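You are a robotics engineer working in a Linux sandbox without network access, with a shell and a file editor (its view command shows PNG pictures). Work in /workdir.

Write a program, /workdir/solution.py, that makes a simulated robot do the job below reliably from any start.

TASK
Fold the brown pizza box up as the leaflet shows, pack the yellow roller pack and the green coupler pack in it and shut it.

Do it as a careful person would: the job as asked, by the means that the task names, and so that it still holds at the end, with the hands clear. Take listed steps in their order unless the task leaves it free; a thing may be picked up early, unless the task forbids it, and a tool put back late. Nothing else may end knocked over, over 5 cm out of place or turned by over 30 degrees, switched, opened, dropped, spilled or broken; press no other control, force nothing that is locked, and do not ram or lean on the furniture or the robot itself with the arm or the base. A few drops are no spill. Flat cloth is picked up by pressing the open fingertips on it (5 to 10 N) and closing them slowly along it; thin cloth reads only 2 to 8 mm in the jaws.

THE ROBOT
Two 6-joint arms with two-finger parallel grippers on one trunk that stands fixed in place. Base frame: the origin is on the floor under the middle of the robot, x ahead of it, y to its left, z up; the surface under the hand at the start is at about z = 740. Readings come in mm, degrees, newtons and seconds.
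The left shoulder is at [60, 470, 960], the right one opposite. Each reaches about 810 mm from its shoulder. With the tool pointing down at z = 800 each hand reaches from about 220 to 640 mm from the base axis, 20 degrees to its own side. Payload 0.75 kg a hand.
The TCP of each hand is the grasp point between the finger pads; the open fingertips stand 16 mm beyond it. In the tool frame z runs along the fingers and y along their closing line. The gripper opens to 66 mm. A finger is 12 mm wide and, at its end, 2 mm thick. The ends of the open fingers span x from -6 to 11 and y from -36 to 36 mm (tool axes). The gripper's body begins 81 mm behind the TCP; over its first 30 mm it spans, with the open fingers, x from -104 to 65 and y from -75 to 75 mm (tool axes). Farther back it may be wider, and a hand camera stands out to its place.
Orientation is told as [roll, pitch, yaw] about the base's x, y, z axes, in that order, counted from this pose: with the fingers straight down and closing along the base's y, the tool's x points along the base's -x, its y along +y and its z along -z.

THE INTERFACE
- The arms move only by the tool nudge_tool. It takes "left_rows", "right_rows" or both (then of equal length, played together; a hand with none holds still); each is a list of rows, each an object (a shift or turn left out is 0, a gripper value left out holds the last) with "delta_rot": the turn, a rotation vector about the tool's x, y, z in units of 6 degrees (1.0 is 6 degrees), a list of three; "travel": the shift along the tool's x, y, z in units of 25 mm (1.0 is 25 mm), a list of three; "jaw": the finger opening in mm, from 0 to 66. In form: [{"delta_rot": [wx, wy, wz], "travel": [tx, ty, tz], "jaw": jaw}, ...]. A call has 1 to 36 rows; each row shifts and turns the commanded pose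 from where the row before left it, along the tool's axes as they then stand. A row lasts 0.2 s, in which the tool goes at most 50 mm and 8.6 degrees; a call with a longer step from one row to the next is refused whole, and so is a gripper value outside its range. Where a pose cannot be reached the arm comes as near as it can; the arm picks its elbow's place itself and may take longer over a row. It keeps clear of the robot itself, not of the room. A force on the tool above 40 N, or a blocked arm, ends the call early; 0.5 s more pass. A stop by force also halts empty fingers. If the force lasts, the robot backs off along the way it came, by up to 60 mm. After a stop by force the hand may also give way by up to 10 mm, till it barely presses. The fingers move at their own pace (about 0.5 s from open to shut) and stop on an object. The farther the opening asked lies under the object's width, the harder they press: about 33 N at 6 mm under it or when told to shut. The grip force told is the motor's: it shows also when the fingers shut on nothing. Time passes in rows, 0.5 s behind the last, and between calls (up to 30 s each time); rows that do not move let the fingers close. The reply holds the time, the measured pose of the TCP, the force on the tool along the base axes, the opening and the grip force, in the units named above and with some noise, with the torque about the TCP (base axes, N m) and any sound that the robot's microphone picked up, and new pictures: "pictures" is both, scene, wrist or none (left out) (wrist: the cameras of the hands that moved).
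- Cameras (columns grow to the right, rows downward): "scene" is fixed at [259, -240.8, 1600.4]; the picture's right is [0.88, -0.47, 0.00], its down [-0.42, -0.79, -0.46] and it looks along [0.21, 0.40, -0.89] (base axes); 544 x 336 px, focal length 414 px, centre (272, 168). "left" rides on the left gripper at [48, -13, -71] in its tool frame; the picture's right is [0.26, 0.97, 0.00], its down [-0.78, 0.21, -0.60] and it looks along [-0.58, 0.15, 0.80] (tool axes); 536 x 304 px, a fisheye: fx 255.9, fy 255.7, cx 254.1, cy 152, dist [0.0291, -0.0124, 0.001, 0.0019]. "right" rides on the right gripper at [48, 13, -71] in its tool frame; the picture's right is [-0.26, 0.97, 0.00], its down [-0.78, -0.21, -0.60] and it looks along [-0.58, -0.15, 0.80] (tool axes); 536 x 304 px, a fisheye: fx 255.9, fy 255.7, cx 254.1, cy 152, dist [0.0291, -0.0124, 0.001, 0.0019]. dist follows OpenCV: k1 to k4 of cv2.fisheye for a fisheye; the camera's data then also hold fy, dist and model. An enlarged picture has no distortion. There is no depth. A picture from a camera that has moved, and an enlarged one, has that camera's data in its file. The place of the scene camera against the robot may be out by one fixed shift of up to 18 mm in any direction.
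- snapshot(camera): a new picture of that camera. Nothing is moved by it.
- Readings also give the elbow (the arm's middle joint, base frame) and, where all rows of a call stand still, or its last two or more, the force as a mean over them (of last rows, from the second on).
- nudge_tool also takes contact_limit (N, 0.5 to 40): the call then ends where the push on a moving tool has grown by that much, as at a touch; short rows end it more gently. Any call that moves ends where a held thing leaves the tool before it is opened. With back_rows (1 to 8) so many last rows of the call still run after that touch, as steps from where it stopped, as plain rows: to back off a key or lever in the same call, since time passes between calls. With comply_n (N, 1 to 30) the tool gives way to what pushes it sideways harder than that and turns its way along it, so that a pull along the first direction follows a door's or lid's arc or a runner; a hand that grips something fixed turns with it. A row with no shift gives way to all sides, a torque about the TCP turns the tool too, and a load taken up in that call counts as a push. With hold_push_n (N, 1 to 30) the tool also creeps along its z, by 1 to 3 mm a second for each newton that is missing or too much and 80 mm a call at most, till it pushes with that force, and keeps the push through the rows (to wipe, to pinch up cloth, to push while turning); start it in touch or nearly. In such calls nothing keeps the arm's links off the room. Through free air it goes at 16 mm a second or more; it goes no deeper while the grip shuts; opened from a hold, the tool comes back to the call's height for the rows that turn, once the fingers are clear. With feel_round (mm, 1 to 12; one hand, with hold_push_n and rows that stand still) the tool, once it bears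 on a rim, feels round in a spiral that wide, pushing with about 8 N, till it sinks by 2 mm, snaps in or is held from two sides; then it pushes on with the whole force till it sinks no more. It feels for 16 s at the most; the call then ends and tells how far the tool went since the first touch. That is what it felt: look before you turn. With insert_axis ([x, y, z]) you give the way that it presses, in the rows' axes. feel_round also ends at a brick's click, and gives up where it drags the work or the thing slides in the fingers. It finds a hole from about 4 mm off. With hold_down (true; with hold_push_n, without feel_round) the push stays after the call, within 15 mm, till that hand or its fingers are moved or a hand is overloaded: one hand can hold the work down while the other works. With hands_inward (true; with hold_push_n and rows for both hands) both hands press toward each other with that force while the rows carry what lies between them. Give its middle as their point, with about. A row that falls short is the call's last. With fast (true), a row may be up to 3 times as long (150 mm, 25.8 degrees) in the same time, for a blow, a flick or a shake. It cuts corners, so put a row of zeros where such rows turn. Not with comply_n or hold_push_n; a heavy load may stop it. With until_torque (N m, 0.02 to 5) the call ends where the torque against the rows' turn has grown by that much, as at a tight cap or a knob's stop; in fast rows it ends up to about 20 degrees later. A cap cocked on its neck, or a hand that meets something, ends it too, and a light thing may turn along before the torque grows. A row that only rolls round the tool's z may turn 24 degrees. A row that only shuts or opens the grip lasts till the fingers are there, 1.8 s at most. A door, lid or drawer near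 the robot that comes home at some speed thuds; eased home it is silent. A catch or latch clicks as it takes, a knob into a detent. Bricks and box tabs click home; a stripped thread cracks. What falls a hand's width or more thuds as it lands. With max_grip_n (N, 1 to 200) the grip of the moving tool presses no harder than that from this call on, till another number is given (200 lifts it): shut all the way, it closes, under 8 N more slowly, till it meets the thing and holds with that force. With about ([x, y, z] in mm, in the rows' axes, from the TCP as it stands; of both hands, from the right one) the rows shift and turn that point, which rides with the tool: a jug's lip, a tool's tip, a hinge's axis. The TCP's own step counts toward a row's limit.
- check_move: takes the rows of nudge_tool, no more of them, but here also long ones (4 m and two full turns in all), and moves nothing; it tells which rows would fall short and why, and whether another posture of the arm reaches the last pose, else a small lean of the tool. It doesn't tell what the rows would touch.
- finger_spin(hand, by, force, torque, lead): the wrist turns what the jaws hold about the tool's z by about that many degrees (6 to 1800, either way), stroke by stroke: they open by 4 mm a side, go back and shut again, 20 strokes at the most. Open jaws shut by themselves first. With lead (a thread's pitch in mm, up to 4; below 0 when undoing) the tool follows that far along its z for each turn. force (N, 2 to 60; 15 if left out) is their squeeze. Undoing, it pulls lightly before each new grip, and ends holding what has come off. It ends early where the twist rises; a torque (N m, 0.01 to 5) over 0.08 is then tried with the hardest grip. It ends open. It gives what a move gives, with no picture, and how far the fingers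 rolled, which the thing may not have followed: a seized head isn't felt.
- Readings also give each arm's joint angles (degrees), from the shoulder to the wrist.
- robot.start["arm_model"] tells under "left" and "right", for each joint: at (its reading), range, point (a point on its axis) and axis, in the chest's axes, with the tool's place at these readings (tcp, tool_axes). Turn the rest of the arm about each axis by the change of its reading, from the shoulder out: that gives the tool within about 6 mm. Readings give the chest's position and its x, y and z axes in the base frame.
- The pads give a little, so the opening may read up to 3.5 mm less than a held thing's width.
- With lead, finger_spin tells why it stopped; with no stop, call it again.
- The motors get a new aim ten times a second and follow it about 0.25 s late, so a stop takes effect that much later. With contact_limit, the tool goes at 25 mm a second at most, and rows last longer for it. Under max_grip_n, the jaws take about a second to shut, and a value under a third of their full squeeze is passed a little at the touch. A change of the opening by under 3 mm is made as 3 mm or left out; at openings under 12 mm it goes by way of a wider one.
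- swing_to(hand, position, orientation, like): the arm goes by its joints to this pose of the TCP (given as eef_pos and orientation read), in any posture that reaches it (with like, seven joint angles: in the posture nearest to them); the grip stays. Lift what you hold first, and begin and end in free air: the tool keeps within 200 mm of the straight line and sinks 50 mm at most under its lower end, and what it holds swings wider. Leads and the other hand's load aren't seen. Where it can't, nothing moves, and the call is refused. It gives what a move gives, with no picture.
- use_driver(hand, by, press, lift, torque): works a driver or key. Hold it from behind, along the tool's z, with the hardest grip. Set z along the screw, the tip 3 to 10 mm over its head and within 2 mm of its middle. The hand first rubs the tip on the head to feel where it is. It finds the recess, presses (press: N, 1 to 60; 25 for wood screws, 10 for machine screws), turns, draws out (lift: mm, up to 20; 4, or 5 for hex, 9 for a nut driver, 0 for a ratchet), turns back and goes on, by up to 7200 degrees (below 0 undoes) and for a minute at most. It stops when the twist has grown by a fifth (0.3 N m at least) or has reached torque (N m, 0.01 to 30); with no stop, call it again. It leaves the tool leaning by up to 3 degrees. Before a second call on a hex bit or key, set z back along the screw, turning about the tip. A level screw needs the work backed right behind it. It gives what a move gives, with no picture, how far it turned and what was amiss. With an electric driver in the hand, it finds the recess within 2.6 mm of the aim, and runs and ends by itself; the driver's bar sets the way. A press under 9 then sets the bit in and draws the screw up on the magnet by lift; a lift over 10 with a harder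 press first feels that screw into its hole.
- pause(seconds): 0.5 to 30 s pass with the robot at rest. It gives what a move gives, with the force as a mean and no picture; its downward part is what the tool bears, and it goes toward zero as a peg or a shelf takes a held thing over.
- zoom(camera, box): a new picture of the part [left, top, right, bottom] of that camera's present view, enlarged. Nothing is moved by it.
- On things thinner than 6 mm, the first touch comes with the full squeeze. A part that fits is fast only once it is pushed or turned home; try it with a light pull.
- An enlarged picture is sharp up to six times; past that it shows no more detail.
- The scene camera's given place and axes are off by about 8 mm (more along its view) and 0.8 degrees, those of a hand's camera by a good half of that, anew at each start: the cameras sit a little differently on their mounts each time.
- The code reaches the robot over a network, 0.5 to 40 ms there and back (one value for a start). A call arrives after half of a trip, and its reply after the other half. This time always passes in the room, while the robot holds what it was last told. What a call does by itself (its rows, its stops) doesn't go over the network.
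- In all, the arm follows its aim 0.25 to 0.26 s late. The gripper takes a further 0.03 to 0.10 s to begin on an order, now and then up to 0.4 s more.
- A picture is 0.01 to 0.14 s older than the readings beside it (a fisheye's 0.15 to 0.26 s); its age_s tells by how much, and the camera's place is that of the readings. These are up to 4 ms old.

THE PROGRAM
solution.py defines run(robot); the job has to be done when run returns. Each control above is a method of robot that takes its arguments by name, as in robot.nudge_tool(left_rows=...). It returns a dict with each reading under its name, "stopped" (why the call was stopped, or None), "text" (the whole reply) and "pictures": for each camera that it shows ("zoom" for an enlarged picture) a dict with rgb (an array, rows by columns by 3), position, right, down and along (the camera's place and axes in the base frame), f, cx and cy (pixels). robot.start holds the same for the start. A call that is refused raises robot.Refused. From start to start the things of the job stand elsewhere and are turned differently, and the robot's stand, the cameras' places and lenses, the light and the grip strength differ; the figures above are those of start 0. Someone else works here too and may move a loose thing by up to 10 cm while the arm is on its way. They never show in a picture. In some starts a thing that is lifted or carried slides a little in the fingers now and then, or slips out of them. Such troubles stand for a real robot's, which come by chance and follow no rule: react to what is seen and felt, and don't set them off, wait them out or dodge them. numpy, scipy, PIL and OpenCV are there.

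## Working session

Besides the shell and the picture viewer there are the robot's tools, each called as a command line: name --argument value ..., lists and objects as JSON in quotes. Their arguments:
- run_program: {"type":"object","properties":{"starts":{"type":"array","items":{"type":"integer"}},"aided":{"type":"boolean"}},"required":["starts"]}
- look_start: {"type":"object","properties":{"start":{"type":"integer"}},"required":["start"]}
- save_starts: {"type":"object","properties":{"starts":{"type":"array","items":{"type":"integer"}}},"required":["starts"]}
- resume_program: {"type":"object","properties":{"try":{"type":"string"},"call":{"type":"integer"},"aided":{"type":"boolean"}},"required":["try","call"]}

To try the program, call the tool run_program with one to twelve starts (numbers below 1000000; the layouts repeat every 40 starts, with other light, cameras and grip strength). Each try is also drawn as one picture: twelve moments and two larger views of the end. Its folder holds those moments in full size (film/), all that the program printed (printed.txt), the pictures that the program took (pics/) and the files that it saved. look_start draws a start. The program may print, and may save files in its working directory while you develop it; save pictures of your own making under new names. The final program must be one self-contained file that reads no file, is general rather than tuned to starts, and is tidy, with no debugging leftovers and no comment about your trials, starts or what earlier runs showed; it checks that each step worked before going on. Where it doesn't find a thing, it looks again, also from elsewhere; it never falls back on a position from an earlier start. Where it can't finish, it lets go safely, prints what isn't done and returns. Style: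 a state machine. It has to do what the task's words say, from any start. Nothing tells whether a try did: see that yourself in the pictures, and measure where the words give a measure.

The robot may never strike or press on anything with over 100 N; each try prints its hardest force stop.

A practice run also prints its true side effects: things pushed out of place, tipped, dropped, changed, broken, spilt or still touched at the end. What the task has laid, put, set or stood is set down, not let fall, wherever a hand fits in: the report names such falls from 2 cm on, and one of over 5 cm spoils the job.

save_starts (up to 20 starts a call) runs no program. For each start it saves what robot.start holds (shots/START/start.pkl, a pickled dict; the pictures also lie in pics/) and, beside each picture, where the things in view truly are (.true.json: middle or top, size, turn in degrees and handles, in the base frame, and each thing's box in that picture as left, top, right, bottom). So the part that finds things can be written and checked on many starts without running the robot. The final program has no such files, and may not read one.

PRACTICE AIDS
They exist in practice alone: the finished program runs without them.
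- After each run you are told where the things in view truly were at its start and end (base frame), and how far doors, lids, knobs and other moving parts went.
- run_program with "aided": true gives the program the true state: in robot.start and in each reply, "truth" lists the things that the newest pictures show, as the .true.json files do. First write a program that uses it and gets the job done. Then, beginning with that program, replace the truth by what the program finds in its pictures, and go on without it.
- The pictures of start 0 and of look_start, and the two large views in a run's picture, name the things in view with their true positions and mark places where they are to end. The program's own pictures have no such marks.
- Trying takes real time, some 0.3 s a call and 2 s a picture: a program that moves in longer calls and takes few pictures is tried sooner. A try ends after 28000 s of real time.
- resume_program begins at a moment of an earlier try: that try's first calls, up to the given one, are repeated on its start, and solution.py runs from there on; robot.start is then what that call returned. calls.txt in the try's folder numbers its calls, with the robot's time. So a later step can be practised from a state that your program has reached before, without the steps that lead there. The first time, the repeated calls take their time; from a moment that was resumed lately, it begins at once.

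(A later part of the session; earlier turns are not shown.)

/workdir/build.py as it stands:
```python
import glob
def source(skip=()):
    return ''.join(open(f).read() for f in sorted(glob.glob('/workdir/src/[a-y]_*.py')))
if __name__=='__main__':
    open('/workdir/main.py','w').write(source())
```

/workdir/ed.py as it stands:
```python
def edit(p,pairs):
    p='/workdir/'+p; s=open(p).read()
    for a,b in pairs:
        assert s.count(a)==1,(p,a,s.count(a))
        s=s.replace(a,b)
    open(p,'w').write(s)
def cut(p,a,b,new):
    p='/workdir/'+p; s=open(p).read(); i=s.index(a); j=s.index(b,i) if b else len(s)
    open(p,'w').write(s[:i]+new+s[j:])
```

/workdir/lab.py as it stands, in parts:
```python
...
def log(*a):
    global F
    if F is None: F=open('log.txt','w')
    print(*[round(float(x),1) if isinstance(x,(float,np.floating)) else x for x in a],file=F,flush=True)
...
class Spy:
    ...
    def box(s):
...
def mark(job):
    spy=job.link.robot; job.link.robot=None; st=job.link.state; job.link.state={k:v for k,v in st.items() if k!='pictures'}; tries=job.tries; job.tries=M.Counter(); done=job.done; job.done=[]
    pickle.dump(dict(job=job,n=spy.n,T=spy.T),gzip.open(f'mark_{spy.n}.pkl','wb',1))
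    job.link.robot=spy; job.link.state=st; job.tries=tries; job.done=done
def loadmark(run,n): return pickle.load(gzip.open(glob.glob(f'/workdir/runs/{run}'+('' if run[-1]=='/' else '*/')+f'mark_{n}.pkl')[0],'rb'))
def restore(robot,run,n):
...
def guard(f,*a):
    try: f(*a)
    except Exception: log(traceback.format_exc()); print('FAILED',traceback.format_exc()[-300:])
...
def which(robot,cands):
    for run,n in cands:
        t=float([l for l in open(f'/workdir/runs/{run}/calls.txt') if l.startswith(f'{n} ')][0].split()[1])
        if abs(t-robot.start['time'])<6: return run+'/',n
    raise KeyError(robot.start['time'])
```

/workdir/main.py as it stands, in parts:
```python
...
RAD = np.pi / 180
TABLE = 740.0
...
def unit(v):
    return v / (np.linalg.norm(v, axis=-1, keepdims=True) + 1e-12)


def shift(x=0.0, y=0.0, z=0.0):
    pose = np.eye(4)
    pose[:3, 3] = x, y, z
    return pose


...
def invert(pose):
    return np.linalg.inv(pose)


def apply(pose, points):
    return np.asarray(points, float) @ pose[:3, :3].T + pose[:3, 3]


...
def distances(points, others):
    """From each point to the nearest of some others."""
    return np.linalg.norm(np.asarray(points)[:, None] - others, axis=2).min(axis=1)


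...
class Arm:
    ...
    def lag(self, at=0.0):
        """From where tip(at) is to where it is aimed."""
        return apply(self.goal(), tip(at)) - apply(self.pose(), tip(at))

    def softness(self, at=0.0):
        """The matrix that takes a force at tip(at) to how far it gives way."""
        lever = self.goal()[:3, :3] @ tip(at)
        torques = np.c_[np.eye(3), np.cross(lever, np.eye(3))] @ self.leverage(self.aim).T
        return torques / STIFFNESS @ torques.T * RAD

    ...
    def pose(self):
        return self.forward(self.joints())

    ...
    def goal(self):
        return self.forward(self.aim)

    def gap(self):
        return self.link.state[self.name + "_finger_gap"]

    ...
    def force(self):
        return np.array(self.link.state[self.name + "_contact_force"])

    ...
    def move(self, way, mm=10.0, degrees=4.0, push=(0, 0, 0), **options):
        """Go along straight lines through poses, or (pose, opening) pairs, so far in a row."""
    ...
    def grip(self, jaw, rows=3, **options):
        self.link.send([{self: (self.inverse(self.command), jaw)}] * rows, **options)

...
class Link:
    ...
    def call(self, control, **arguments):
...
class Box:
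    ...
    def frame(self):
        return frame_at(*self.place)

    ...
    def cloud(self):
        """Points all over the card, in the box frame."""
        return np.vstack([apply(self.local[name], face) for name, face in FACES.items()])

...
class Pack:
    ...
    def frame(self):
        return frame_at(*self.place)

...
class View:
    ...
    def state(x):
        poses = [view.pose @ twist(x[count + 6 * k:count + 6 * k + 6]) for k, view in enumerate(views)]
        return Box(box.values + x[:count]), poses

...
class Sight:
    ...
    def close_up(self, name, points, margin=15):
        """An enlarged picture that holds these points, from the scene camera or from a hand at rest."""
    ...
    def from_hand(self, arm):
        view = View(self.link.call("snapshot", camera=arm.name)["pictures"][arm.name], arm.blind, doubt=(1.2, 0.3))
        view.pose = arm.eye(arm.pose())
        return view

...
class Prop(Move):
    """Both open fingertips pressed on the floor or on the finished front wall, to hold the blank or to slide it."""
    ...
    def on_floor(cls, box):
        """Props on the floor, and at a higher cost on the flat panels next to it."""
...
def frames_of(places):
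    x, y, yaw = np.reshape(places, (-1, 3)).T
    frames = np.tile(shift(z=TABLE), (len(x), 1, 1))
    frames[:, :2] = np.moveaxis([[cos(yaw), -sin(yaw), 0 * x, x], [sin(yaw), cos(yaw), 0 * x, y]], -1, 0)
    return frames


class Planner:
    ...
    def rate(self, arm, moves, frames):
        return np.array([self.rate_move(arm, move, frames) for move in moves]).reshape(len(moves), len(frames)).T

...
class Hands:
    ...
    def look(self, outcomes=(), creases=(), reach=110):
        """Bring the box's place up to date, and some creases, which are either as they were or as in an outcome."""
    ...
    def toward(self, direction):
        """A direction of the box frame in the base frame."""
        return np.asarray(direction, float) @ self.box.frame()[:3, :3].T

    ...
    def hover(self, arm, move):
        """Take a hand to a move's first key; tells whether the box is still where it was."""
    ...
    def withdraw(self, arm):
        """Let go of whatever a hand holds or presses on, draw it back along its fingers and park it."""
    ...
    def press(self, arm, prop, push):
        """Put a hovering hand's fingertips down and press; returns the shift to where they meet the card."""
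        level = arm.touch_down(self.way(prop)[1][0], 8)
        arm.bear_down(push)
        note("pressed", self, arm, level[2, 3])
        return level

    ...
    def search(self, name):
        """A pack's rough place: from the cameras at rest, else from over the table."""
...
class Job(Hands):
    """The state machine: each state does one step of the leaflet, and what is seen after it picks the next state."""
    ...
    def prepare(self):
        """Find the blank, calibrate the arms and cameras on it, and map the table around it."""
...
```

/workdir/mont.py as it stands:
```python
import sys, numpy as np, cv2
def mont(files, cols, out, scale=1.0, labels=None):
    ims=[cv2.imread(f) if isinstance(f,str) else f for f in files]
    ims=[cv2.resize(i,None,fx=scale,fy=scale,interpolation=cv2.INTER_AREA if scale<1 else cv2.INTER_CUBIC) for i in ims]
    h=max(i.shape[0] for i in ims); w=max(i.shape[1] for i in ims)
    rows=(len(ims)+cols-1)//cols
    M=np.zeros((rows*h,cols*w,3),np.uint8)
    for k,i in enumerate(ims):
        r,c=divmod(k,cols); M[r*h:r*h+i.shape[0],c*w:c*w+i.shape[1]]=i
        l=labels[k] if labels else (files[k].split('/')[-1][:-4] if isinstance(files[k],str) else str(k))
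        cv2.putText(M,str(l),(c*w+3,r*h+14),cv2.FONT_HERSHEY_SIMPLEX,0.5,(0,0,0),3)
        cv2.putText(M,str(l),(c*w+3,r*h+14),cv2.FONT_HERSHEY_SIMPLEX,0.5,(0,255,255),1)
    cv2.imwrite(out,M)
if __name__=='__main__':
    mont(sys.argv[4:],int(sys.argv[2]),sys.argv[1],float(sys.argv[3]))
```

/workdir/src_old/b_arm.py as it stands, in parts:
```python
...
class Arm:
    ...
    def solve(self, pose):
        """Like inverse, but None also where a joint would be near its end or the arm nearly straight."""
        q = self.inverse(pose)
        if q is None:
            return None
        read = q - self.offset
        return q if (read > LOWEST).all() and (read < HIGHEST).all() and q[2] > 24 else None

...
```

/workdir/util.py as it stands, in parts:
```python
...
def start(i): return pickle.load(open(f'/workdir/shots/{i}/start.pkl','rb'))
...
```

```bash
cd /workdir && cat > solution.py <<'EOF'
import sys; sys.path.insert(0,'/workdir')
from lab import *
def exp(robot):
    job=restore(robot,*which(robot,[(f'081_start{s}',75) for s in (10,16,29,23)] if 0 else [(RUN(robot),75)])); left,right=job.arms; room=job.planner.room; box=job.box
    S=np.c_[room.snag,np.full(len(room.snag),TABLE+2)]; inv=invert(box.frame()); snag=apply(inv,S.mean(0)); cloth=apply(inv,np.c_[room.cloth,np.full(len(room.cloth),TABLE+2)])
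    k=[0]
    def pic(tag):
        k[0]+=1; cv2.imwrite(f'c{k[0]}{tag}.png',job.sight.close_up('scene',S,45).rgb[...,::-1].astype(np.uint8))
    fr=frames_of([box.place]); props=Prop.on_floor(box)
    hold=props[(job.planner.rate(right,props,fr)[0]+[np.linalg.norm(p.spot-snag)/10 for p in props]).argmin()]
    d=unit((snag-hold.spot)*(1,1,0)); gaps=distances(cloth,box.cloud)
    ok=cloth[(gaps>16)]; spot=ok[np.linalg.norm(ok-snag,axis=1).argmin()]
    edge=box.cloud[np.linalg.norm(box.cloud-spot,axis=1).argmin()]; n=unit((spot-edge)*(1,1,0)); d=unit(d+n); h=np.arctan2(n[1],n[0])/RAD
    pins=[Prop(box,spot,h+f,l,gap=50.0) for f in (0,180) for l in (0,15,-15)]
    for p in pins: p.lowest=60
    c=job.planner.rate(left,pins,fr)[0]; pin=pins[c.argmin()]; log('hold',hold.spot,'snag',snag,'spot',spot,'n',n,'d',d,c)
    pic('a'); job.hover(right,hold); job.press(right,hold,20); job.hover(left,pin)
    cv2.imwrite('w1.png',job.sight.from_hand(left).rgb[...,::-1].astype(np.uint8))
    job.press(left,pin,9); pic('pressed')
    left.move([(left.goal(),j) for j in np.linspace(50,0,12)],push=-7*Z); left.grip(0,rows=4); log('gap',left.gap()); pic('shut')
    left.move(shift(z=6)@left.goal()); D=job.toward(d)
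    for i in range(4):
        left.move(shift(*15*D)@left.goal(),mm=5,rest=1); log('pull',i,'lag',left.lag(),'F',left.force(),'gap',left.gap(),'hold',right.lag())
        if i%2: pic('pull')
    cv2.imwrite('w2.png',job.sight.from_hand(left).rgb[...,::-1].astype(np.uint8))
    left.grip(50,rows=4); job.withdraw(left); job.withdraw(right); pic('end'); job.look()
def RUN(robot):
    for s in (10,16,29,23):
        d=loadmark(f'081_start{s}/',75)
        if abs(float([l for l in open(f'/workdir/runs/081_start{s}/calls.txt') if l.startswith('75 ')][0].split()[1])-robot.start['time'])<6 and np.linalg.norm(np.array(d['job'].link.state['left_eef_pos'])-robot.start.get('left_eef_pos',0))<3: return f'081_start{s}'
def run(robot): guard(exp,robot)
EOF
for s in 10 16 29 23; do sed -n 73,76p runs/081_start$s/calls.txt; done
```

```text
73 124.1 s snapshot
74 124.1 s snapshot
75 124.2 s snapshot
76 125.2 s zoom
73 117.3 s snapshot
74 117.4 s snapshot
75 117.4 s snapshot
76 118.5 s zoom
73 133.0 s snapshot
74 133.0 s snapshot
75 133.0 s snapshot
76 134.0 s zoom
73 135.5 s snapshot
74 135.6 s snapshot
75 135.6 s snapshot
76 136.6 s zoom
```

```bash
cd /workdir && python3 - <<'EOF'
from ed import *
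cut('solution.py','def RUN(robot):','def run(robot)','')
edit('solution.py',[("*which(robot,[(f'081_start{s}',75) for s in (10,16,29,23)] if 0 else [(RUN(robot),75)])","f'081_start{START()}/',75")])
open('lab.py','a').write('''def START():
    import re
    return int(re.search(r'start(\\d+)',os.getcwd())[1])
''')
EOF
```

```text
(no output)
```

resume_program --try "081_start23" --call 75

```text
start 23: the program ran to its end; ended at 203 s after 39 calls; force stops 0; side effects: none; picture: runs/082_start23/film.png
truly, at the start (base frame, mm): brown pizza box middle [394.0, 51.0, 742.0], turned -2.0 degrees; yellow roller pack middle [329.0, -218.0, 757.0], turned -88.0 degrees; brown pizza box inside top [394.0, 52.0, 743.0], turned -2.0 degrees; green coupler pack middle [439.0, -215.0, 757.0], turned -88.0 degrees; brown pizza box left side middle [276.0, 54.0, 742.0], turned to 0.0 degrees (shut 90.0, open 0.0); brown pizza box front wall middle [391.0, -58.0, 742.0], turned to -0.0 degrees (shut 90.0, open 0.0); brown pizza box back wall middle [397.0, 159.0, 742.0], turned to 0.1 degrees (shut 90.0, open 0.0); brown pizza box left front ear middle [273.0, -53.0, 742.0], turned to 0.0 degrees (shut 90.0, open 0.0); brown pizza box left back ear middle [279.0, 162.0, 742.0], turned to -0.0 degrees (shut 90.0, open 0.0); small plywood board middle [384.0, -216.0, 744.0], turned -88.0 degrees; brown pizza box wall top middle [390.0, -88.0, 742.0], turned to 0.0 degrees (shut 90.0, open 0.0); cross coupler middle [495.0, -435.0, 753.0], turned -45.0 degrees; brown pizza box right side middle [512.0, 47.0, 742.0], turned to -0.0 degrees (shut 90.0, open 0.0); brown pizza box inner wall middle [389.0, -117.0, 742.0], turned to 0.0 degrees (shut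 90.0, open 0.0); brown pizza box right front ear middle [509.0, -60.0, 742.0], turned to -0.0 degrees (shut 90.0, open 0.0); brown pizza box right back ear middle [515.0, 155.0, 742.0], turned to -0.0 degrees (shut 90.0, open 0.0)
truly, at the end (base frame, mm): brown pizza box middle [392.0, 48.0, 742.0], turned -2.0 degrees; yellow roller pack middle [329.0, -218.0, 757.0], turned -88.0 degrees; brown pizza box inside top [392.0, 50.0, 743.0], turned -2.0 degrees; green coupler pack middle [439.0, -215.0, 757.0], turned -88.0 degrees; small plywood board middle [384.0, -216.0, 744.0], turned -88.0 degrees; brown pizza box inner wall middle [387.0, -120.0, 742.0], turned to -0.0 degrees (shut 90.0, open 0.0); brown pizza box wall top middle [388.0, -90.0, 742.0], turned to 0.0 degrees (shut 90.0, open 0.0); cross coupler middle [495.0, -435.0, 753.0], turned -45.0 degrees; brown pizza box front wall middle [389.0, -60.0, 742.0], turned to 0.0 degrees (shut 90.0, open 0.0); brown pizza box left front ear middle [271.0, -56.0, 742.0], turned to 0.0 degrees (shut 90.0, open 0.0); nylon spacer middle [590.0, -430.0, 758.0], turned -90.0 degrees; brown pizza box right front ear middle [507.0, -63.0, 742.0], turned to 0.0 degrees (shut 90.0, open 0.0); teal gear motor middle [495.0, -536.0, 758.0], turned -90.0 degrees; nylon spacer middle [590.0, -460.0, 758.0], turned -90.0 degrees; brown pizza box lid flap middle [402.0, 357.0, 742.0], turned to -0.0 degrees (shut 90.0, open 0.0); pin rack middle [590.0, -475.0, 747.0], turned -90.0 degrees
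truly, parts that move: brown pizza box left side turns from 90 (shut) to 0 (open) degrees: 0 at the start, 0 to 0 on the way, 0 at the end; brown pizza box front wall turns from 90 (shut) to 0 (open) degrees: -0 at the start, -0 to -0 on the way, 0 at the end; brown pizza box back wall turns from 90 (shut) to 0 (open) degrees: 0.1 at the start, 0 to 0.6 on the way, 0.1 at the end; brown pizza box left front ear turns from 90 (shut) to 0 (open) degrees: 0 at the start, 0 to 0 on the way, 0 at the end; brown pizza box left back ear turns from 90 (shut) to 0 (open) degrees: -0 at the start, -0 to -0 on the way, 0 at the end; brown pizza box wall top turns from 90 (shut) to 0 (open) degrees: 0 at the start, 0 to 0 on the way, 0 at the end; brown pizza box right side turns from 90 (shut) to 0 (open) degrees: -0 at the start, -0 to -0 on the way, 0 at the end; brown pizza box inner wall turns from 90 (shut) to 0 (open) degrees: 0 at the start, 0 to 0 on the way, -0 at the end
```

resume_program --try "081_start16" --call 75

```text
start 16: the program ran to its end; ended at 167 s after 42 calls; force stops 0; side effects: none; picture: runs/083_start16/film.png
truly, at the start (base frame, mm): brown pizza box middle [275.0, 159.0, 742.0], turned -33.0 degrees; yellow roller pack middle [414.0, -170.0, 757.0], turned 92.0 degrees; brown pizza box inside top [276.0, 160.0, 743.0], turned -33.0 degrees; green coupler pack middle [304.0, -175.0, 757.0], turned 92.0 degrees; brown pizza box back wall middle [334.0, 249.0, 742.0], turned to 0.1 degrees (shut 90.0, open 0.0); brown pizza box right back ear middle [432.0, 184.0, 742.0], turned to 0.0 degrees (shut 90.0, open 0.0); brown pizza box right side middle [374.0, 94.0, 742.0], turned to -0.0 degrees (shut 90.0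, open 0.0); brown pizza box lid middle [391.0, 335.0, 743.0], turned to 0.8 degrees (shut 90.0, open 0.0); brown pizza box right lid wing middle [482.0, 279.0, 743.0], turned to -0.0 degrees (shut 90.0, open 0.0); brown pizza box left back ear middle [235.0, 313.0, 741.0], turned to 0.0 degrees (shut 90.0, open 0.0); small plywood board middle [359.0, -172.0, 744.0], turned 92.0 degrees; brown pizza box left side middle [176.0, 224.0, 742.0], turned to -0.0 degrees (shut 90.0, open 0.0); brown pizza box front wall middle [215.0, 68.0, 742.0], turned to -0.0 degrees (shut 90.0, open 0.0); brown pizza box right front ear middle [314.0, 4.0, 742.0], turned to 0.0 degrees (shut 90.0, open 0.0); brown pizza box left lid wing middle [303.0, 397.0, 743.0], turned to -0.0 degrees (shut 90.0, open 0.0); brown pizza box wall top middle [199.0, 43.0, 742.0], turned to 0.0 degrees (shut 90.0, open 0.0)
truly, at the end (base frame, mm): brown pizza box middle [278.0, 157.0, 742.0], turned -36.0 degrees; yellow roller pack middle [414.0, -170.0, 757.0], turned 92.0 degrees; brown pizza box inside top [279.0, 159.0, 743.0], turned -36.0 degrees; green coupler pack middle [304.0, -175.0, 757.0], turned 92.0 degrees; cross coupler middle [445.0, -335.0, 753.0], turned -45.0 degrees; small plywood board middle [359.0, -172.0, 744.0], turned 92.0 degrees; nylon spacer middle [540.0, -330.0, 758.0], turned -90.0 degrees; nylon spacer middle [540.0, -360.0, 758.0], turned -90.0 degrees; pin rack middle [540.0, -375.0, 747.0], turned -90.0 degrees; roller post middle [615.0, -308.0, 760.0], turned -90.0 degrees; brown pizza box left lid wing middle [318.0, 394.0, 742.0], turned to -0.0 degrees (shut 90.0, open 0.0); roller post middle [615.0, -356.0, 760.0], turned -90.0 degrees; brown pizza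 box right front ear middle [310.0, 1.0, 742.0], turned to 0.2 degrees (shut 90.0, open 0.0); brown pizza box lid flap middle [461.0, 407.0, 743.0], turned to 0.0 degrees (shut 90.0, open 0.0); brown pizza box left back ear middle [246.0, 314.0, 742.0], turned to 0.1 degrees (shut 90.0, open 0.0); purple cloth middle [568.0, 458.0, 756.0], its own corners [[564.0, 581.0, 741.0], [625.0, 463.0, 741.0], [494.0, 373.0, 741.0], [498.0, 399.0, 741.0]], 25% lying open
truly, parts that move: brown pizza box back wall turns from 90 (shut) to 0 (open) degrees: 0.1 at the start, 0 to 0.7 on the way, 0.3 at the end; brown pizza box right back ear turns from 90 (shut) to 0 (open) degrees: 0 at the start, 0 to 0.1 on the way, 0 at the end; brown pizza box right side turns from 90 (shut) to 0 (open) degrees: -0 at the start, -0 to -0 on the way, 0 at the end; brown pizza box lid turns from 90 (shut) to 0 (open) degrees: 0.8 at the start, -0.1 to 1.4 on the way, 0.1 at the end; brown pizza box right lid wing turns from 90 (shut) to 0 (open) degrees: -0 at the start, -0.1 to -0 on the way, -0.1 at the end; brown pizza box left back ear turns from 90 (shut) to 0 (open) degrees: 0 at the start, 0 to 0.1 on the way, 0.1 at the end; brown pizza box left side turns from 90 (shut) to 0 (open) degrees: -0 at the start, -0 to -0 on the way, 0 at the end; brown pizza box front wall turns from 90 (shut) to 0 (open) degrees: -0 at the start, -0 to 0.1 on the way, 0.1 at the end
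```

```bash
cd /workdir && cat runs/082*/log.txt runs/083*/log.txt | cut -c1-170; python3 mont.py view/m.png 4 0.6 runs/082*/c[1356]*.png runs/082*/w?.png runs/083*/c[1356]*.png runs/083*/w?.png
```

```text
hold [40. 25.  3.] snag [136.4 248.3   2. ] spot [152.9 249.6   2. ] n [1.  0.1 0. ] d [0.8 0.6 0. ] [ 0.   6.3  1.2  6.7  1.2 12.1]
  79 look [392.   53.7  -1.2] err [-2.5  2.9  0.8] fit 333 
     83 pressed r e [ 1 -1  0] g 65.9 F 30 1.9 F [ 9.5 15.7 23.7] K [ 8.4 14.  17.2] sag [ -5.7 -10.3  11.9]
  85 look [389.7  51.1  -1.3] err [-4.7  0.3  0.7] fit 111 
     89 pressed l e [1 0 0] g 50.2 F 14 2.3 F [-3.2  0.2 13.2] K [-2.2  1.   5.7] sag [-7.6  2.7 11.3]
gap 2.0
pull 0 lag [ 0.   0.2 -0.9] F [-11.8   3.4   2.3] gap 2.0 hold [0.5 2.9 0.4]
pull 1 lag [ 1.   1.3 -0.1] F [-12.7   3.3   2.5] gap 2.0 hold [0.6 2.9 0.4]
pull 2 lag [ 0.3  1.  -1. ] F [-13.3   4.5   2.2] gap 2.0 hold [0.6 3.  0.4]
pull 3 lag [ 0.3  0.2 -2.6] F [-14.5   4.2   2. ] gap 2.0 hold [0.6 3.  0.4]
  114 look [390.   51.2  -1.3] err [-4.4  0.5  0.7] fit 636 
hold [40. 25.  3.] snag [ 65.4 316.8   2. ] spot [ 91.  318.8   2. ] n [1.  0.1 0. ] d [0.7 0.7 0. ] [ 0.   1.2  5.3 21.1 18.6  inf]
  79 look [273.5 153.6 -33.4] err [-1.5 -5.4 -0.4] fit 200 
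     84 pressed r e [ 2 -1  0] g 66.0 F 33 1.4 F [ 8.4 21.9 22.8] K [ 5.4 12.3 17.8] sag [ -4.9 -12.2  11.8]
  86 look [271.7 150.  -33.6] err [-3.3 -9.  -0.6] fit 102 
     92 pressed l e [4 1 0] g 50.0 F 16 3.1 F [ 4.  -0.8 15.5] K [ 1.4 -0.4  6.2] sag [-5.4  1.2 11.4]
gap 3.1
pull 0 lag [3.4 2.6 4.2] F [-17.1   1.8   3.8] gap 2.0 hold [-0.3  3.8  0.5]
pull 1 lag [0.6 1.  1.6] F [-14.5   1.    3. ] gap 2.0 hold [-0.8  4.3  0.4]
pull 2 lag [5.8 8.1 2.2] F [-20.3   0.7   5.8] gap 2.0 hold [-1.   4.4  0.5]
pull 3 lag [ 9.  17.8  5.4] F [-23.    0.1   3.6] gap 2.0 hold [-3.3  5.7  0.5]
  117 look [277.1 152.9 -36.2] err [ 2.1 -6.1 -3.2] fit 472 
OVERRIDE []
```

View /workdir/view/m.png

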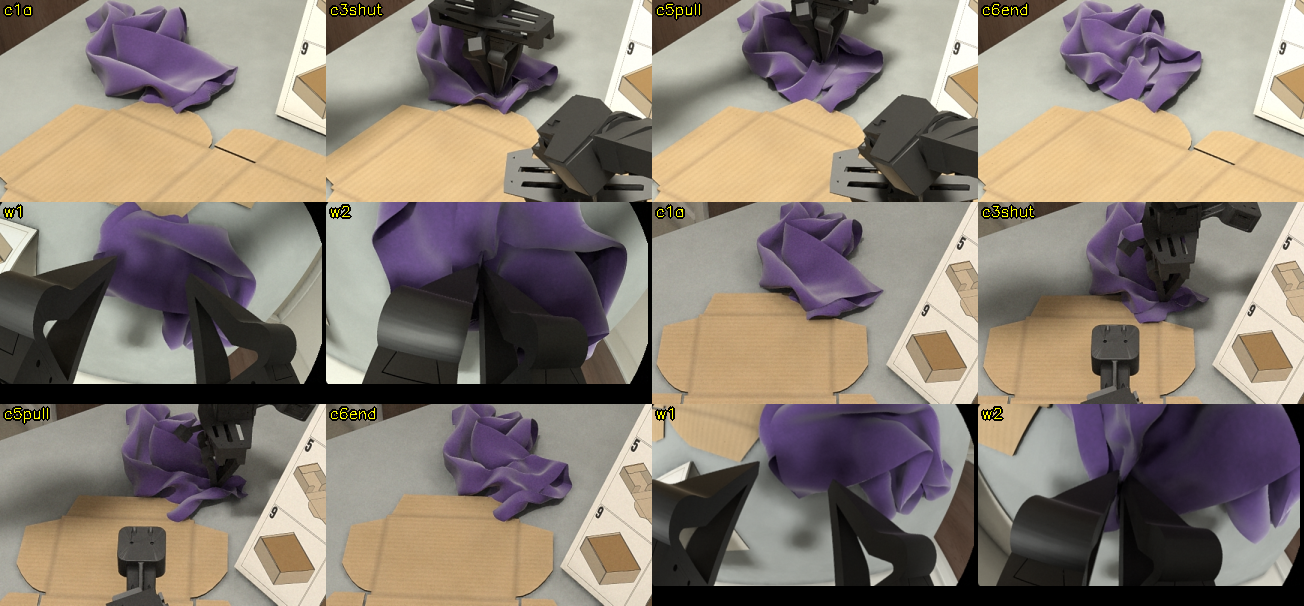

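```bash
cd /workdir && cat > solution.py <<'EOF'
import sys; sys.path.insert(0,'/workdir')
from lab import *
def exp(robot):
    if robot.start['time']<1: job=Job(Spy(robot)); job.prepare(); mark(job)
    else: job=restore(robot,f'081_start{START()}/',75)
    OPT['override']=False
    left,right=job.arms; room=job.planner.room; box=job.box
    S=np.c_[room.snag,np.full(len(room.snag),TABLE+2)]; inv=invert(box.frame()); snag=apply(inv,S.mean(0)); cloth=apply(inv,np.c_[room.cloth,np.full(len(room.cloth),TABLE+2)])
    k=[0]
    def pic(tag):
        k[0]+=1; cv2.imwrite(f'c{k[0]}{tag}.png',job.sight.close_up('scene',S,30).rgb[...,::-1].astype(np.uint8))
    fr=frames_of([box.place]); props=Prop.on_floor(box)
    hold=props[(job.planner.rate(right,props,fr)[0]+[np.linalg.norm(p.spot-snag)/10-p.spot[0]*-0.2 for p in props]).argmin()]
    d=unit((snag-hold.spot)*(1,1,0))
    near=box.cloud[np.linalg.norm(box.cloud-snag,axis=1)<50]; n=unit((snag-near.mean(0))*(1,1,0)); h=np.arctan2(n[1],n[0])/RAD; spot=snag+8*n
    pins=[Prop(box,spot,h+f+a,l,gap=66.0) for f in (90,270) for a in (0,20,-20) for l in (0,15,-15)]
    for p in pins: p.lowest=60
    c=job.planner.rate(left,pins,fr)[0]; pin=pins[c.argmin()]; log('hold',hold.spot,'snag',snag,'spot',spot,'n',n,'d',d,c)
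    pic('a'); job.hover(right,hold); job.press(right,hold,22); job.hover(left,pin)
    job.press(left,pin,9); pic('pressed')
    left.move([(left.goal(),j) for j in np.linspace(66,0,16)],push=-7*Z); left.grip(0,rows=4); log('gap',left.gap()); pic('shut')
    left.move(shift(z=4)@left.goal()); D=job.toward(unit(d+0.3*n)); p0=left.pose()[:3,3]
    for i in range(12):
        left.move([shift(*8*D)@left.goal()],mm=4,rest=3); lag=left.lag(); f=np.linalg.solve(left.softness(),lag)
        log('pull',i,'went',(left.pose()[:3,3]-p0)@D,'lag',lag,'f',f,'F',left.force(),'gap',left.gap(),'hold',right.lag())
        if np.linalg.norm(left.force())>34 or (left.pose()[:3,3]-p0)@D>60: break
    pic('pull'); job.link.call('pause',seconds=10); log('after',(left.pose()[:3,3]-p0)@D,left.lag()); pic('wait')
    left.move(left.pose()); left.grip(50,rows=4); job.withdraw(left); job.withdraw(right); pic('end'); job.look()
def run(robot): guard(exp,robot)
EOF
```

```text
(no output)
```

run_program --starts '[16,29,23]'

```text
start 16: the program ran to its end; ended at 198 s after 125 calls; force stops 0; side effects: pk cloth was pushed out of place; picture: runs/084_start16/film.png
truly, at the start (base frame, mm): brown pizza box middle [275.0, 159.0, 742.0], turned -33.0 degrees; yellow roller pack middle [414.0, -170.0, 757.0], turned 92.0 degrees; brown pizza box inside top [276.0, 160.0, 743.0], turned -33.0 degrees; green coupler pack middle [304.0, -175.0, 757.0], turned 92.0 degrees; brown pizza box back wall middle [334.0, 249.0, 742.0], turned to 0.1 degrees (shut 90.0, open 0.0); brown pizza box right back ear middle [432.0, 184.0, 742.0], turned to 0.0 degrees (shut 90.0, open 0.0); brown pizza box right side middle [374.0, 94.0, 742.0], turned to -0.0 degrees (shut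 90.0, open 0.0); brown pizza box lid middle [391.0, 335.0, 743.0], turned to 0.8 degrees (shut 90.0, open 0.0); brown pizza box right lid wing middle [482.0, 279.0, 743.0], turned to -0.0 degrees (shut 90.0, open 0.0); brown pizza box left back ear middle [235.0, 313.0, 741.0], turned to 0.0 degrees (shut 90.0, open 0.0); small plywood board middle [359.0, -172.0, 744.0], turned 92.0 degrees; brown pizza box left side middle [176.0, 224.0, 742.0], turned to -0.0 degrees (shut 90.0, open 0.0); brown pizza box front wall middle [215.0, 68.0, 742.0], turned to -0.0 degrees (shut 90.0, open 0.0); brown pizza box right front ear middle [314.0, 4.0, 742.0], turned to 0.0 degrees (shut 90.0, open 0.0); brown pizza box left lid wing middle [303.0, 397.0, 743.0], turned to -0.0 degrees (shut 90.0, open 0.0); brown pizza box wall top middle [199.0, 43.0, 742.0], turned to 0.0 degrees (shut 90.0, open 0.0)
truly, at the end (base frame, mm): brown pizza box middle [324.0, 196.0, 741.0], turned -33.0 degrees; yellow roller pack middle [414.0, -170.0, 757.0], turned 92.0 degrees; brown pizza box inside top [325.0, 197.0, 743.0], turned -33.0 degrees; green coupler pack middle [304.0, -175.0, 757.0], turned 92.0 degrees; cross coupler middle [445.0, -335.0, 753.0], turned -45.0 degrees; small plywood board middle [359.0, -172.0, 744.0], turned 92.0 degrees; teal gear motor middle [445.0, -436.0, 758.0], turned -90.0 degrees; nylon spacer middle [540.0, -330.0, 758.0], turned -90.0 degrees; nylon spacer middle [540.0, -360.0, 758.0], turned -90.0 degrees; pin rack middle [540.0, -375.0, 747.0], turned -90.0 degrees; brown pizza box left lid wing middle [350.0, 434.0, 743.0], turned to -0.0 degrees (shut 90.0, open 0.0); roller post middle [615.0, -308.0, 760.0], turned -90.0 degrees;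 roller post middle [615.0, -356.0, 760.0], turned -90.0 degrees; brown pizza box lid flap middle [492.0, 456.0, 744.0], turned to -0.1 degrees (shut 90.0, open 0.0); brown pizza box left back ear middle [283.0, 350.0, 742.0], turned to 0.0 degrees (shut 90.0, open 0.0); brown pizza box lid middle [439.0, 373.0, 743.0], turned to 0.7 degrees (shut 90.0, open 0.0)
truly, parts that move: brown pizza box back wall turns from 90 (shut) to 0 (open) degrees: 0.1 at the start, 0 to 0.9 on the way, 0.2 at the end; brown pizza box right back ear turns from 90 (shut) to 0 (open) degrees: 0 at the start, 0 to 0 on the way, 0 at the end; brown pizza box right side turns from 90 (shut) to 0 (open) degrees: -0 at the start, -0 to -0 on the way, 0 at the end; brown pizza box lid turns from 90 (shut) to 0 (open) degrees: 0.8 at the start, 0 to 0.9 on the way, 0.7 at the end; brown pizza box right lid wing turns from 90 (shut) to 0 (open) degrees: -0 at the start, -0 to -0 on the way, -0 at the end; brown pizza box left back ear turns from 90 (shut) to 0 (open) degrees: 0 at the start, 0 to 0 on the way, 0 at the end; brown pizza box left side turns from 90 (shut) to 0 (open) degrees: -0 at the start, -0 to -0 on the way, 0 at the end; brown pizza box front wall turns from 90 (shut) to 0 (open) degrees: -0 at the start, -0 to -0 on the way, -0 at the end

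start 29: the program ran to its end; ended at 208 s after 122 calls; force stops 0; side effects: none; picture: runs/084_start29/film.png
truly, at the start (base frame, mm): brown pizza box middle [358.0, 205.0, 742.0], turned -13.0 degrees; yellow roller pack middle [314.0, -142.0, 757.0], turned -113.0 degrees; brown pizza box inside top [358.0, 207.0, 743.0], turned -13.0 degrees; green coupler pack middle [415.0, -185.0, 757.0], turned -113.0 degrees; small plywood board middle [364.0, -164.0, 744.0], turned -113.0 degrees; brown pizza box right back ear middle [497.0, 283.0, 742.0], turned to -0.0 degrees (shut 90.0, open 0.0); brown pizza box back wall middle [382.0, 310.0, 742.0], turned to 0.1 degrees (shut 90.0, open 0.0); brown pizza box right lid wing middle [510.0, 390.0, 742.0], turned to 0.0 degrees (shut 90.0, open 0.0); brown pizza box lid middle [405.0, 411.0, 742.0], turned to 0.0 degrees (shut 90.0, open 0.0); brown pizza box inner wall middle [320.0, 42.0, 742.0], turned to 0.0 degrees (shut 90.0, open 0.0); brown pizza box right side middle [473.0, 179.0, 742.0], turned to -0.0 degrees (shut 90.0, open 0.0); brown pizza box wall top middle [327.0, 70.0, 742.0], turned to 0.0 degrees (shut 90.0, open 0.0); brown pizza box front wall middle [333.0, 99.0, 742.0], turned to -0.0 degrees (shut 90.0, open 0.0); purple cloth middle [602.0, 462.0, 756.0], its own corners [[618.0, 584.0, 741.0], [665.0, 459.0, 741.0], [532.0, 389.0, 740.0], [514.0, 417.0, 740.0]], 26% lying open; brown pizza box right front ear middle [449.0, 74.0, 742.0], turned to -0.0 degrees (shut 90.0, open 0.0); brown pizza box left back ear middle [266.0, 336.0, 742.0], turned to -0.0 degrees (shut 90.0, open 0.0)
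truly, at the end (base frame, mm): brown pizza box middle [377.0, 211.0, 742.0], turned -12.0 degrees; yellow roller pack middle [314.0, -142.0, 757.0], turned -113.0 degrees; brown pizza box inside top [377.0, 213.0, 743.0], turned -12.0 degrees; green coupler pack middle [415.0, -185.0, 757.0], turned -113.0 degrees; cross coupler middle [495.0, -335.0, 753.0], turned -45.0 degrees; teal gear motor middle [495.0, -436.0, 758.0], turned -90.0 degrees; small plywood board middle [364.0, -164.0, 744.0], turned -113.0 degrees; brown pizza box left lid wing middle [317.0, 444.0, 742.0], turned to 0.0 degrees (shut 90.0, open 0.0); nylon spacer middle [590.0, -330.0, 758.0], turned -90.0 degrees; brown pizza box lid flap middle [442.0, 514.0, 742.0], turned to 0.8 degrees (shut 90.0, open 0.0); nylon spacer middle [590.0, -360.0, 758.0], turned -90.0 degrees; brass thumb nut middle [590.0, -390.0, 754.0], turned -90.0 degrees; pin rack middle [590.0, -375.0, 747.0], turned -90.0 degrees; brass thumb nut middle [590.0, -420.0, 754.0], turned -90.0 degrees; brown pizza box lid middle [422.0, 418.0, 742.0], turned to -0.0 degrees (shut 90.0, open 0.0); roller post middle [665.0, -308.0, 760.0], turned -90.0 degrees
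truly, parts that move: brown pizza box right back ear turns from 90 (shut) to 0 (open) degrees: -0 at the start, -0 to 0.1 on the way, 0.1 at the end; brown pizza box back wall turns from 90 (shut) to 0 (open) degrees: 0.1 at the start, -0.1 to 0.4 on the way, -0 at the end; brown pizza box right lid wing turns from 90 (shut) to 0 (open) degrees: 0 at the start, 0 to 1.6 on the way, 1.3 at the end; brown pizza box lid turns from 90 (shut) to 0 (open) degrees: 0 at the start, -1 to 0.2 on the way, -0 at the end; brown pizza box inner wall turns from 90 (shut) to 0 (open) degrees: 0 at the start, 0 to 0 on the way, -0 at the end; brown pizza box right side turns from 90 (shut) to 0 (open) degrees: -0 at the start, -0 to 0.1 on the way, 0 at the end; brown pizza box wall top turns from 90 (shut) to 0 (open) degrees: 0 at the start, 0 to 0 on the way, -0 at the end; brown pizza box front wall turns from 90 (shut) to 0 (open) degrees: -0 at the start, -0 to 0.5 on the way, 0.5 at the end

start 23: the program ran to its end; ended at 160 s after 94 calls; force stops 1, the hardest at 45 N; side effects: spares box is still touched; spares box right dust is still touched; pk cloth is still touched; picture: runs/084_start23/film.png
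truly, at the start (base frame, mm): brown pizza box middle [394.0, 51.0, 742.0], turned -2.0 degrees; yellow roller pack middle [329.0, -218.0, 757.0], turned -88.0 degrees; brown pizza box inside top [394.0, 52.0, 743.0], turned -2.0 degrees; green coupler pack middle [439.0, -215.0, 757.0], turned -88.0 degrees; brown pizza box left side middle [276.0, 54.0, 742.0], turned to 0.0 degrees (shut 90.0, open 0.0); brown pizza box front wall middle [391.0, -58.0, 742.0], turned to -0.0 degrees (shut 90.0, open 0.0); brown pizza box back wall middle [397.0, 159.0, 742.0], turned to 0.1 degrees (shut 90.0, open 0.0); brown pizza box left front ear middle [273.0, -53.0, 742.0], turned to 0.0 degrees (shut 90.0, open 0.0); brown pizza box left back ear middle [279.0, 162.0, 742.0], turned to -0.0 degrees (shut 90.0, open 0.0); small plywood board middle [384.0, -216.0, 744.0], turned -88.0 degrees; brown pizza box wall top middle [390.0, -88.0, 742.0], turned to 0.0 degrees (shut 90.0, open 0.0); cross coupler middle [495.0, -435.0, 753.0], turned -45.0 degrees; brown pizza box right side middle [512.0, 47.0, 742.0], turned to -0.0 degrees (shut 90.0, open 0.0); brown pizza box inner wall middle [389.0, -117.0, 742.0], turned to 0.0 degrees (shut 90.0, open 0.0); brown pizza box right front ear middle [509.0, -60.0, 742.0], turned to -0.0 degrees (shut 90.0, open 0.0); brown pizza box right back ear middle [515.0, 155.0, 742.0], turned to -0.0 degrees (shut 90.0, open 0.0)
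truly, at the end (base frame, mm): brown pizza box middle [392.0, 45.0, 741.0], turned -3.0 degrees; yellow roller pack middle [329.0, -218.0, 757.0], turned -88.0 degrees; brown pizza box inside top [392.0, 47.0, 743.0], turned -3.0 degrees; green coupler pack middle [439.0, -215.0, 757.0], turned -88.0 degrees; brown pizza box right lid wing middle [513.0, 253.0, 742.0], turned to 0.4 degrees (shut 90.0, open 0.0); brown pizza box back wall middle [399.0, 153.0, 742.0], turned to 0.3 degrees (shut 90.0, open 0.0); purple cloth middle [595.0, 357.0, 756.0], its own corners [[618.0, 484.0, 741.0], [666.0, 360.0, 741.0], [540.0, 282.0, 740.0], [518.0, 309.0, 740.0]], 26% lying open; brown pizza box left side middle [274.0, 53.0, 742.0], turned to 0.1 degrees (shut 90.0, open 0.0); brown pizza box left back ear middle [281.0, 160.0, 742.0], turned to 0.1 degrees (shut 90.0, open 0.0); brown pizza box lid middle [405.0, 256.0, 742.0], turned to -0.2 degrees (shut 90.0, open 0.0); brown pizza box lid flap middle [411.0, 355.0, 742.0], turned to 1.3 degrees (shut 90.0, open 0.0); brown pizza box right back ear middle [517.0, 146.0, 742.0], turned to 0.1 degrees (shut 90.0, open 0.0); brown pizza box front wall middle [386.0, -63.0, 742.0], turned to 0.0 degrees (shut 90.0, open 0.0); brown pizza box right side middle [510.0, 38.0, 742.0], turned to 0.1 degrees (shut 90.0, open 0.0); brown pizza box left lid wing middle [298.0, 266.0, 742.0], turned to 0.1 degrees (shut 90.0, open 0.0); brown pizza box left front ear middle [268.0, -55.0, 742.0], turned to 0.0 degrees (shut 90.0, open 0.0)
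truly, parts that move: brown pizza box left side turns from 90 (shut) to 0 (open) degrees: 0 at the start, 0 to 0.1 on the way, 0.1 at the end; brown pizza box front wall turns from 90 (shut) to 0 (open) degrees: -0 at the start, -0 to -0 on the way, 0 at the end; brown pizza box back wall turns from 90 (shut) to 0 (open) degrees: 0.1 at the start, 0 to 0.3 on the way, 0.3 at the end; brown pizza box left front ear turns from 90 (shut) to 0 (open) degrees: 0 at the start, 0 to 0 on the way, 0 at the end; brown pizza box left back ear turns from 90 (shut) to 0 (open) degrees: -0 at the start, -0 to 0.1 on the way, 0.1 at the end; brown pizza box wall top turns from 90 (shut) to 0 (open) degrees: 0 at the start, 0 to 0 on the way, 0 at the end; brown pizza box right side turns from 90 (shut) to 0 (open) degrees: -0 at the start, -0 to 0.1 on the way, 0.1 at the end; brown pizza box inner wall turns from 90 (shut) to 0 (open) degrees: 0 at the start, 0 to 0 on the way, 0 at the end
FAILED end(s,targets,**o)
    ~~~~~^^^^^^^^^^^^^^^
  File "/workdir/main.py", line 423, in send
    raise Failure(reply["stopped"])
main.Failure: stopped in row 10 (left hand): the force on the tool passed its limit at 45 N (the readings are from after the stop); the commanded pose is now the measured one
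```

```bash
cd /workdir && cat runs/084*/log.txt | grep -v -E 'look|pressed'| cut -c1-150; python3 mont.py view/m.png 4 0.6 runs/084*/c[1356]*.png
```

```text
prepared [273.5 154.2 -33.4] err  12 [148, 141, 145]
hold [  0. -25.   3.] snag [ 65.2 316.9   2. ] spot [ 69.4 323.7   2. ] n [0.5 0.9 0. ] d [ 0.2  1.  -0. ] [ 0.   1.2  1.2  0.4  3.8  9.3  0.   1.2  1
  ! 94 nudge_tool stopped in row 11 (left hand): the held thing left the tool; the commanded pose is now the measured one
gap 7.1
pull 0 went 4.1 lag [-1.1  1.8 -0.3] f [-0.6  0.7  0.3] F [-10.3   0.7   5.3] gap 3.1 hold [-1.7  2.2  1.9]
pull 1 went 11.2 lag [-0.4  2.5 -0.5] f [-0.1  1.  -0.3] F [-10.    0.7   4.6] gap 3.1 hold [-1.8  2.2  1.7]
pull 2 went 18.9 lag [-0.6  3.1 -0.5] f [-0.3  1.2 -0.1] F [-10.5   0.8   5.3] gap 3.1 hold [-1.8  2.2  1.7]
pull 3 went 26.8 lag [-0.9  3.6 -0.3] f [-0.6  1.4  0.3] F [-10.1   1.4   6.1] gap 3.1 hold [-1.8  2.2  1.7]
pull 4 went 35.4 lag [-1.3  3.1 -0.6] f [-0.7  1.2  0.1] F [-11.3   0.1   5.5] gap 3.1 hold [-1.8  2.2  1.7]
pull 5 went 43.0 lag [-1.4  3.9 -0.3] f [-0.9  1.4  0.5] F [-12.5  -0.1   3.9] gap 3.1 hold [-1.8  2.2  1.7]
pull 6 went 51.6 lag [-1.8  3.5 -0.4] f [-1.1  1.2  0.5] F [-12.1   0.2   6.7] gap 3.1 hold [-1.8  2.2  1.7]
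pull 7 went 58.6 lag [-1.4  4.5 -0.3] f [-0.9  1.6  0.5] F [-12.2  -0.4   5.6] gap 3.1 hold [-1.8  2.2  1.7]
pull 8 went 66.5 lag [-1.1  4.2 -0.1] f [-0.8  1.4  0.5] F [-12.    0.    5.4] gap 3.1 hold [-1.8  2.2  1.7]
after 67.8 [-2.2  3.5 -0.3]
prepared [391.7  53.2  -1.2] err  14 [209, 220, 225]
hold [-40.  55.   3.] snag [136.7 248.8   2. ] spot [144.5 250.5   2. ] n [1.  0.2 0. ] d [ 0.7  0.7 -0. ] [ 0.   1.2  1.2  0.   1.2  5.1  0.   1.2  1
  ! 94 nudge_tool stopped in row 10 (left hand): the force on the tool passed its limit at 45 N (the readings are from after the stop); the commanded 
Traceback (most recent call last):
  File "/workdir/lab.py", line 71, in guard
    try: f(*a)
         ~^^^^
  File "solution.py", line 21, in exp
    left.move([(left.goal(),j) for j in np.linspace(66,0,16)],push=-7*Z); left.grip(0,rows=4); log('gap',left.gap()); pic('shut')
    ~~~~~~~~~^^^^^^^^^^^^^^^^^^^^^^^^^^^^^^^^^^^^^^^^^^^^^^^^^^^^^^^^^^^
  File "/workdir/main.py", line 314, in move
    self.follow(path, forces, **options)
    ~~~~~~~~~~~^^^^^^^^^^^^^^^^^^^^^^^^^
  File "/workdir/main.py", line 300, in follow
    self.link.send(targets + targets[-1:] * rest, **options)
    ~~~~~~~~~~~~~~^^^^^^^^^^^^^^^^^^^^^^^^^^^^^^^^^^^^^^^^^^
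  File "/workdir/lab.py", line 132, in send
    _send(s,targets,**o)
    ~~~~~^^^^^^^^^^^^^^^
  File "/workdir/main.py", line 423, in send
    raise Failure(reply["stopped"])
main.Failure: stopped in row 10 (left hand): the force on the tool passed its limit at 45 N (the readings are from after the stop); the commanded pose

prepared [358.8 206.2 -12.7] err  11 [202, 214, 204]
hold [-40. -55.   3.] snag [130.4 244.6   2. ] spot [138.3 245.8   2. ] n [1.  0.1 0. ] d [ 0.5  0.9 -0. ] [0.  1.2 1.2 0.  1.2 1.2 0.  1.2 1.2 0.  1.
  ! 93 nudge_tool stopped in row 13 (left hand): the held thing left the tool; the commanded pose is now the measured one
gap 5.8
pull 0 went 11.1 lag [-3.  -0.8  1.3] f [-2.5 -0.1  2.8] F [-10.5   0.1   3.9] gap 2.2 hold [1.1 8.3 1.9]
pull 1 went 15.9 lag [-1.3  2.3  1.5] f [-1.6  0.9  2.3] F [-11.   -0.4   3.9] gap 2.2 hold [1.1 8.3 1.9]
pull 2 went 24.7 lag [-1.5  1.1  1.3] f [-1.6  0.5  2.1] F [-11.6   0.5   3.4] gap 2.2 hold [1.  8.2 1.9]
pull 3 went 31.3 lag [-0.4  2.   1.3] f [-0.9  0.7  1.6] F [-11.   -0.5   2.4] gap 2.2 hold [1.  8.2 1.9]
pull 4 went 39.8 lag [-0.7  1.6  1.2] f [-1.   0.6  1.6] F [-12.5  -0.4   2.9] gap 2.2 hold [1.  8.2 1.9]
pull 5 went 47.3 lag [-0.3  1.8  1. ] f [-0.6  0.6  1.2] F [-13.2  -0.8   2.7] gap 2.2 hold [1.  8.2 1.9]
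pull 6 went 56.2 lag [-0.4  0.6  1.6] f [-1.   0.2  1.8] F [-12.8  -0.5   3.6] gap 2.2 hold [1.  8.2 1.9]
pull 7 went 63.3 lag [-0.3  1.8  1.2] f [-0.7  0.6  1.3] F [-14.   -0.9   2. ] gap 2.2 hold [1.  8.2 1.9]
after 64.3 [-1.4  1.8  1.2]
```

View /workdir/view/m.png

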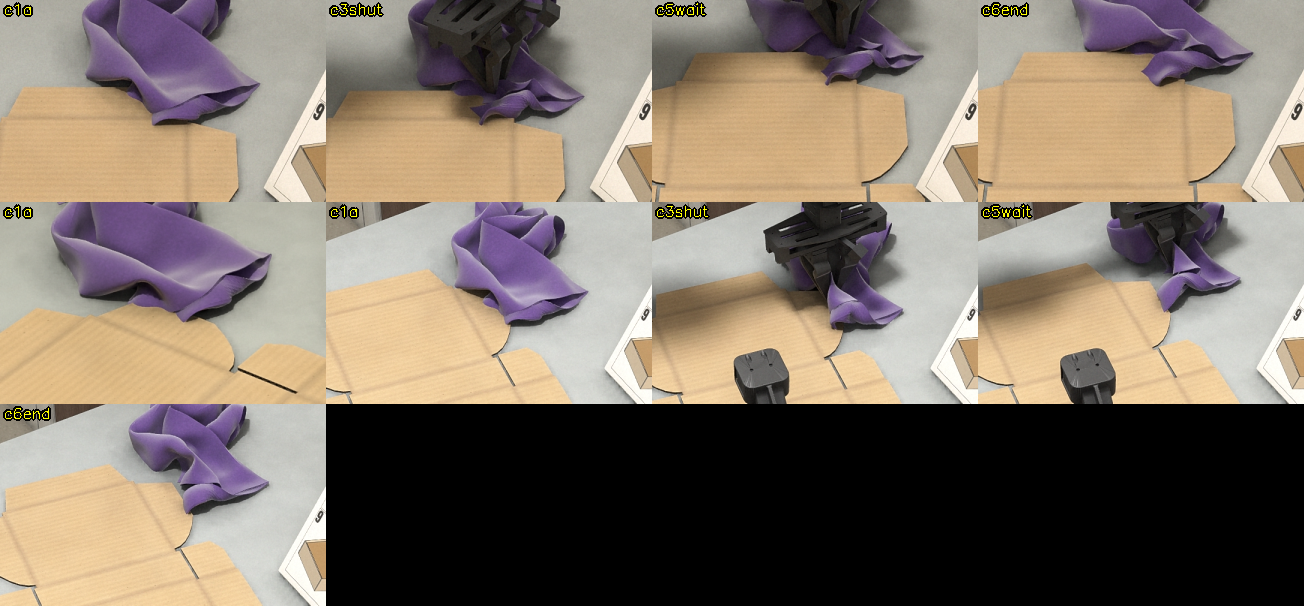

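```bash
cd /workdir && python3 - <<'EOF'
from ed import *
cut('solution.py',"    near=box.cloud","    pic('pull')","""    near=box.cloud[np.linalg.norm(box.cloud-snag,axis=1)<50]; n=unit((snag-near.mean(0))*(1,1,0)); h=np.arctan2(n[1],n[0])/RAD; spot=snag+12*n-14*d
    pins=[Prop(box,spot,h+f+a,l,gap=56.0) for f in (0,180) for a in (0,20,-20) for l in (0,15,-15)]
    for p in pins: p.lowest=60
    c=job.planner.rate(left,pins,fr)[0]; pin=pins[c.argmin()]; log('hold',hold.spot,'snag',snag,'spot',spot,'n',n,'d',d)
    job.hover(right,hold); job.press(right,hold,24); job.hover(left,pin); left.holder=right
    job.press(left,pin,9)
    left.move([(left.goal(),j) for j in np.linspace(56,0,14)],push=-7*Z); left.grip(0,rows=4); log('gap',left.gap()); pic('shut')
    left.move(shift(z=4)@left.goal()); D=job.toward(d); p0=left.pose()[:3,3]; F=0
    for i in range(16):
        left.move([shift(*6*D*(left.lag()@D<4))@left.goal()],mm=4,rest=3,push=F*D); lag=left.lag(); f=F+(lag@D)/(D@left.softness()@D)
        log('pull',i,'went',(left.pose()[:3,3]-p0)@D,'lag',lag,'f',f,'F',left.force(),'gap',left.gap(),'hold',right.lag())
        F=np.clip(f+1,0,22)
        if np.linalg.norm(left.force())>36 or (left.pose()[:3,3]-p0)@D>55: break
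""")
edit('solution.py',[("left.move(left.pose()); left.grip","left.holder=None; left.move(left.pose()); left.grip")])
EOF
```

```text
(no output)
```

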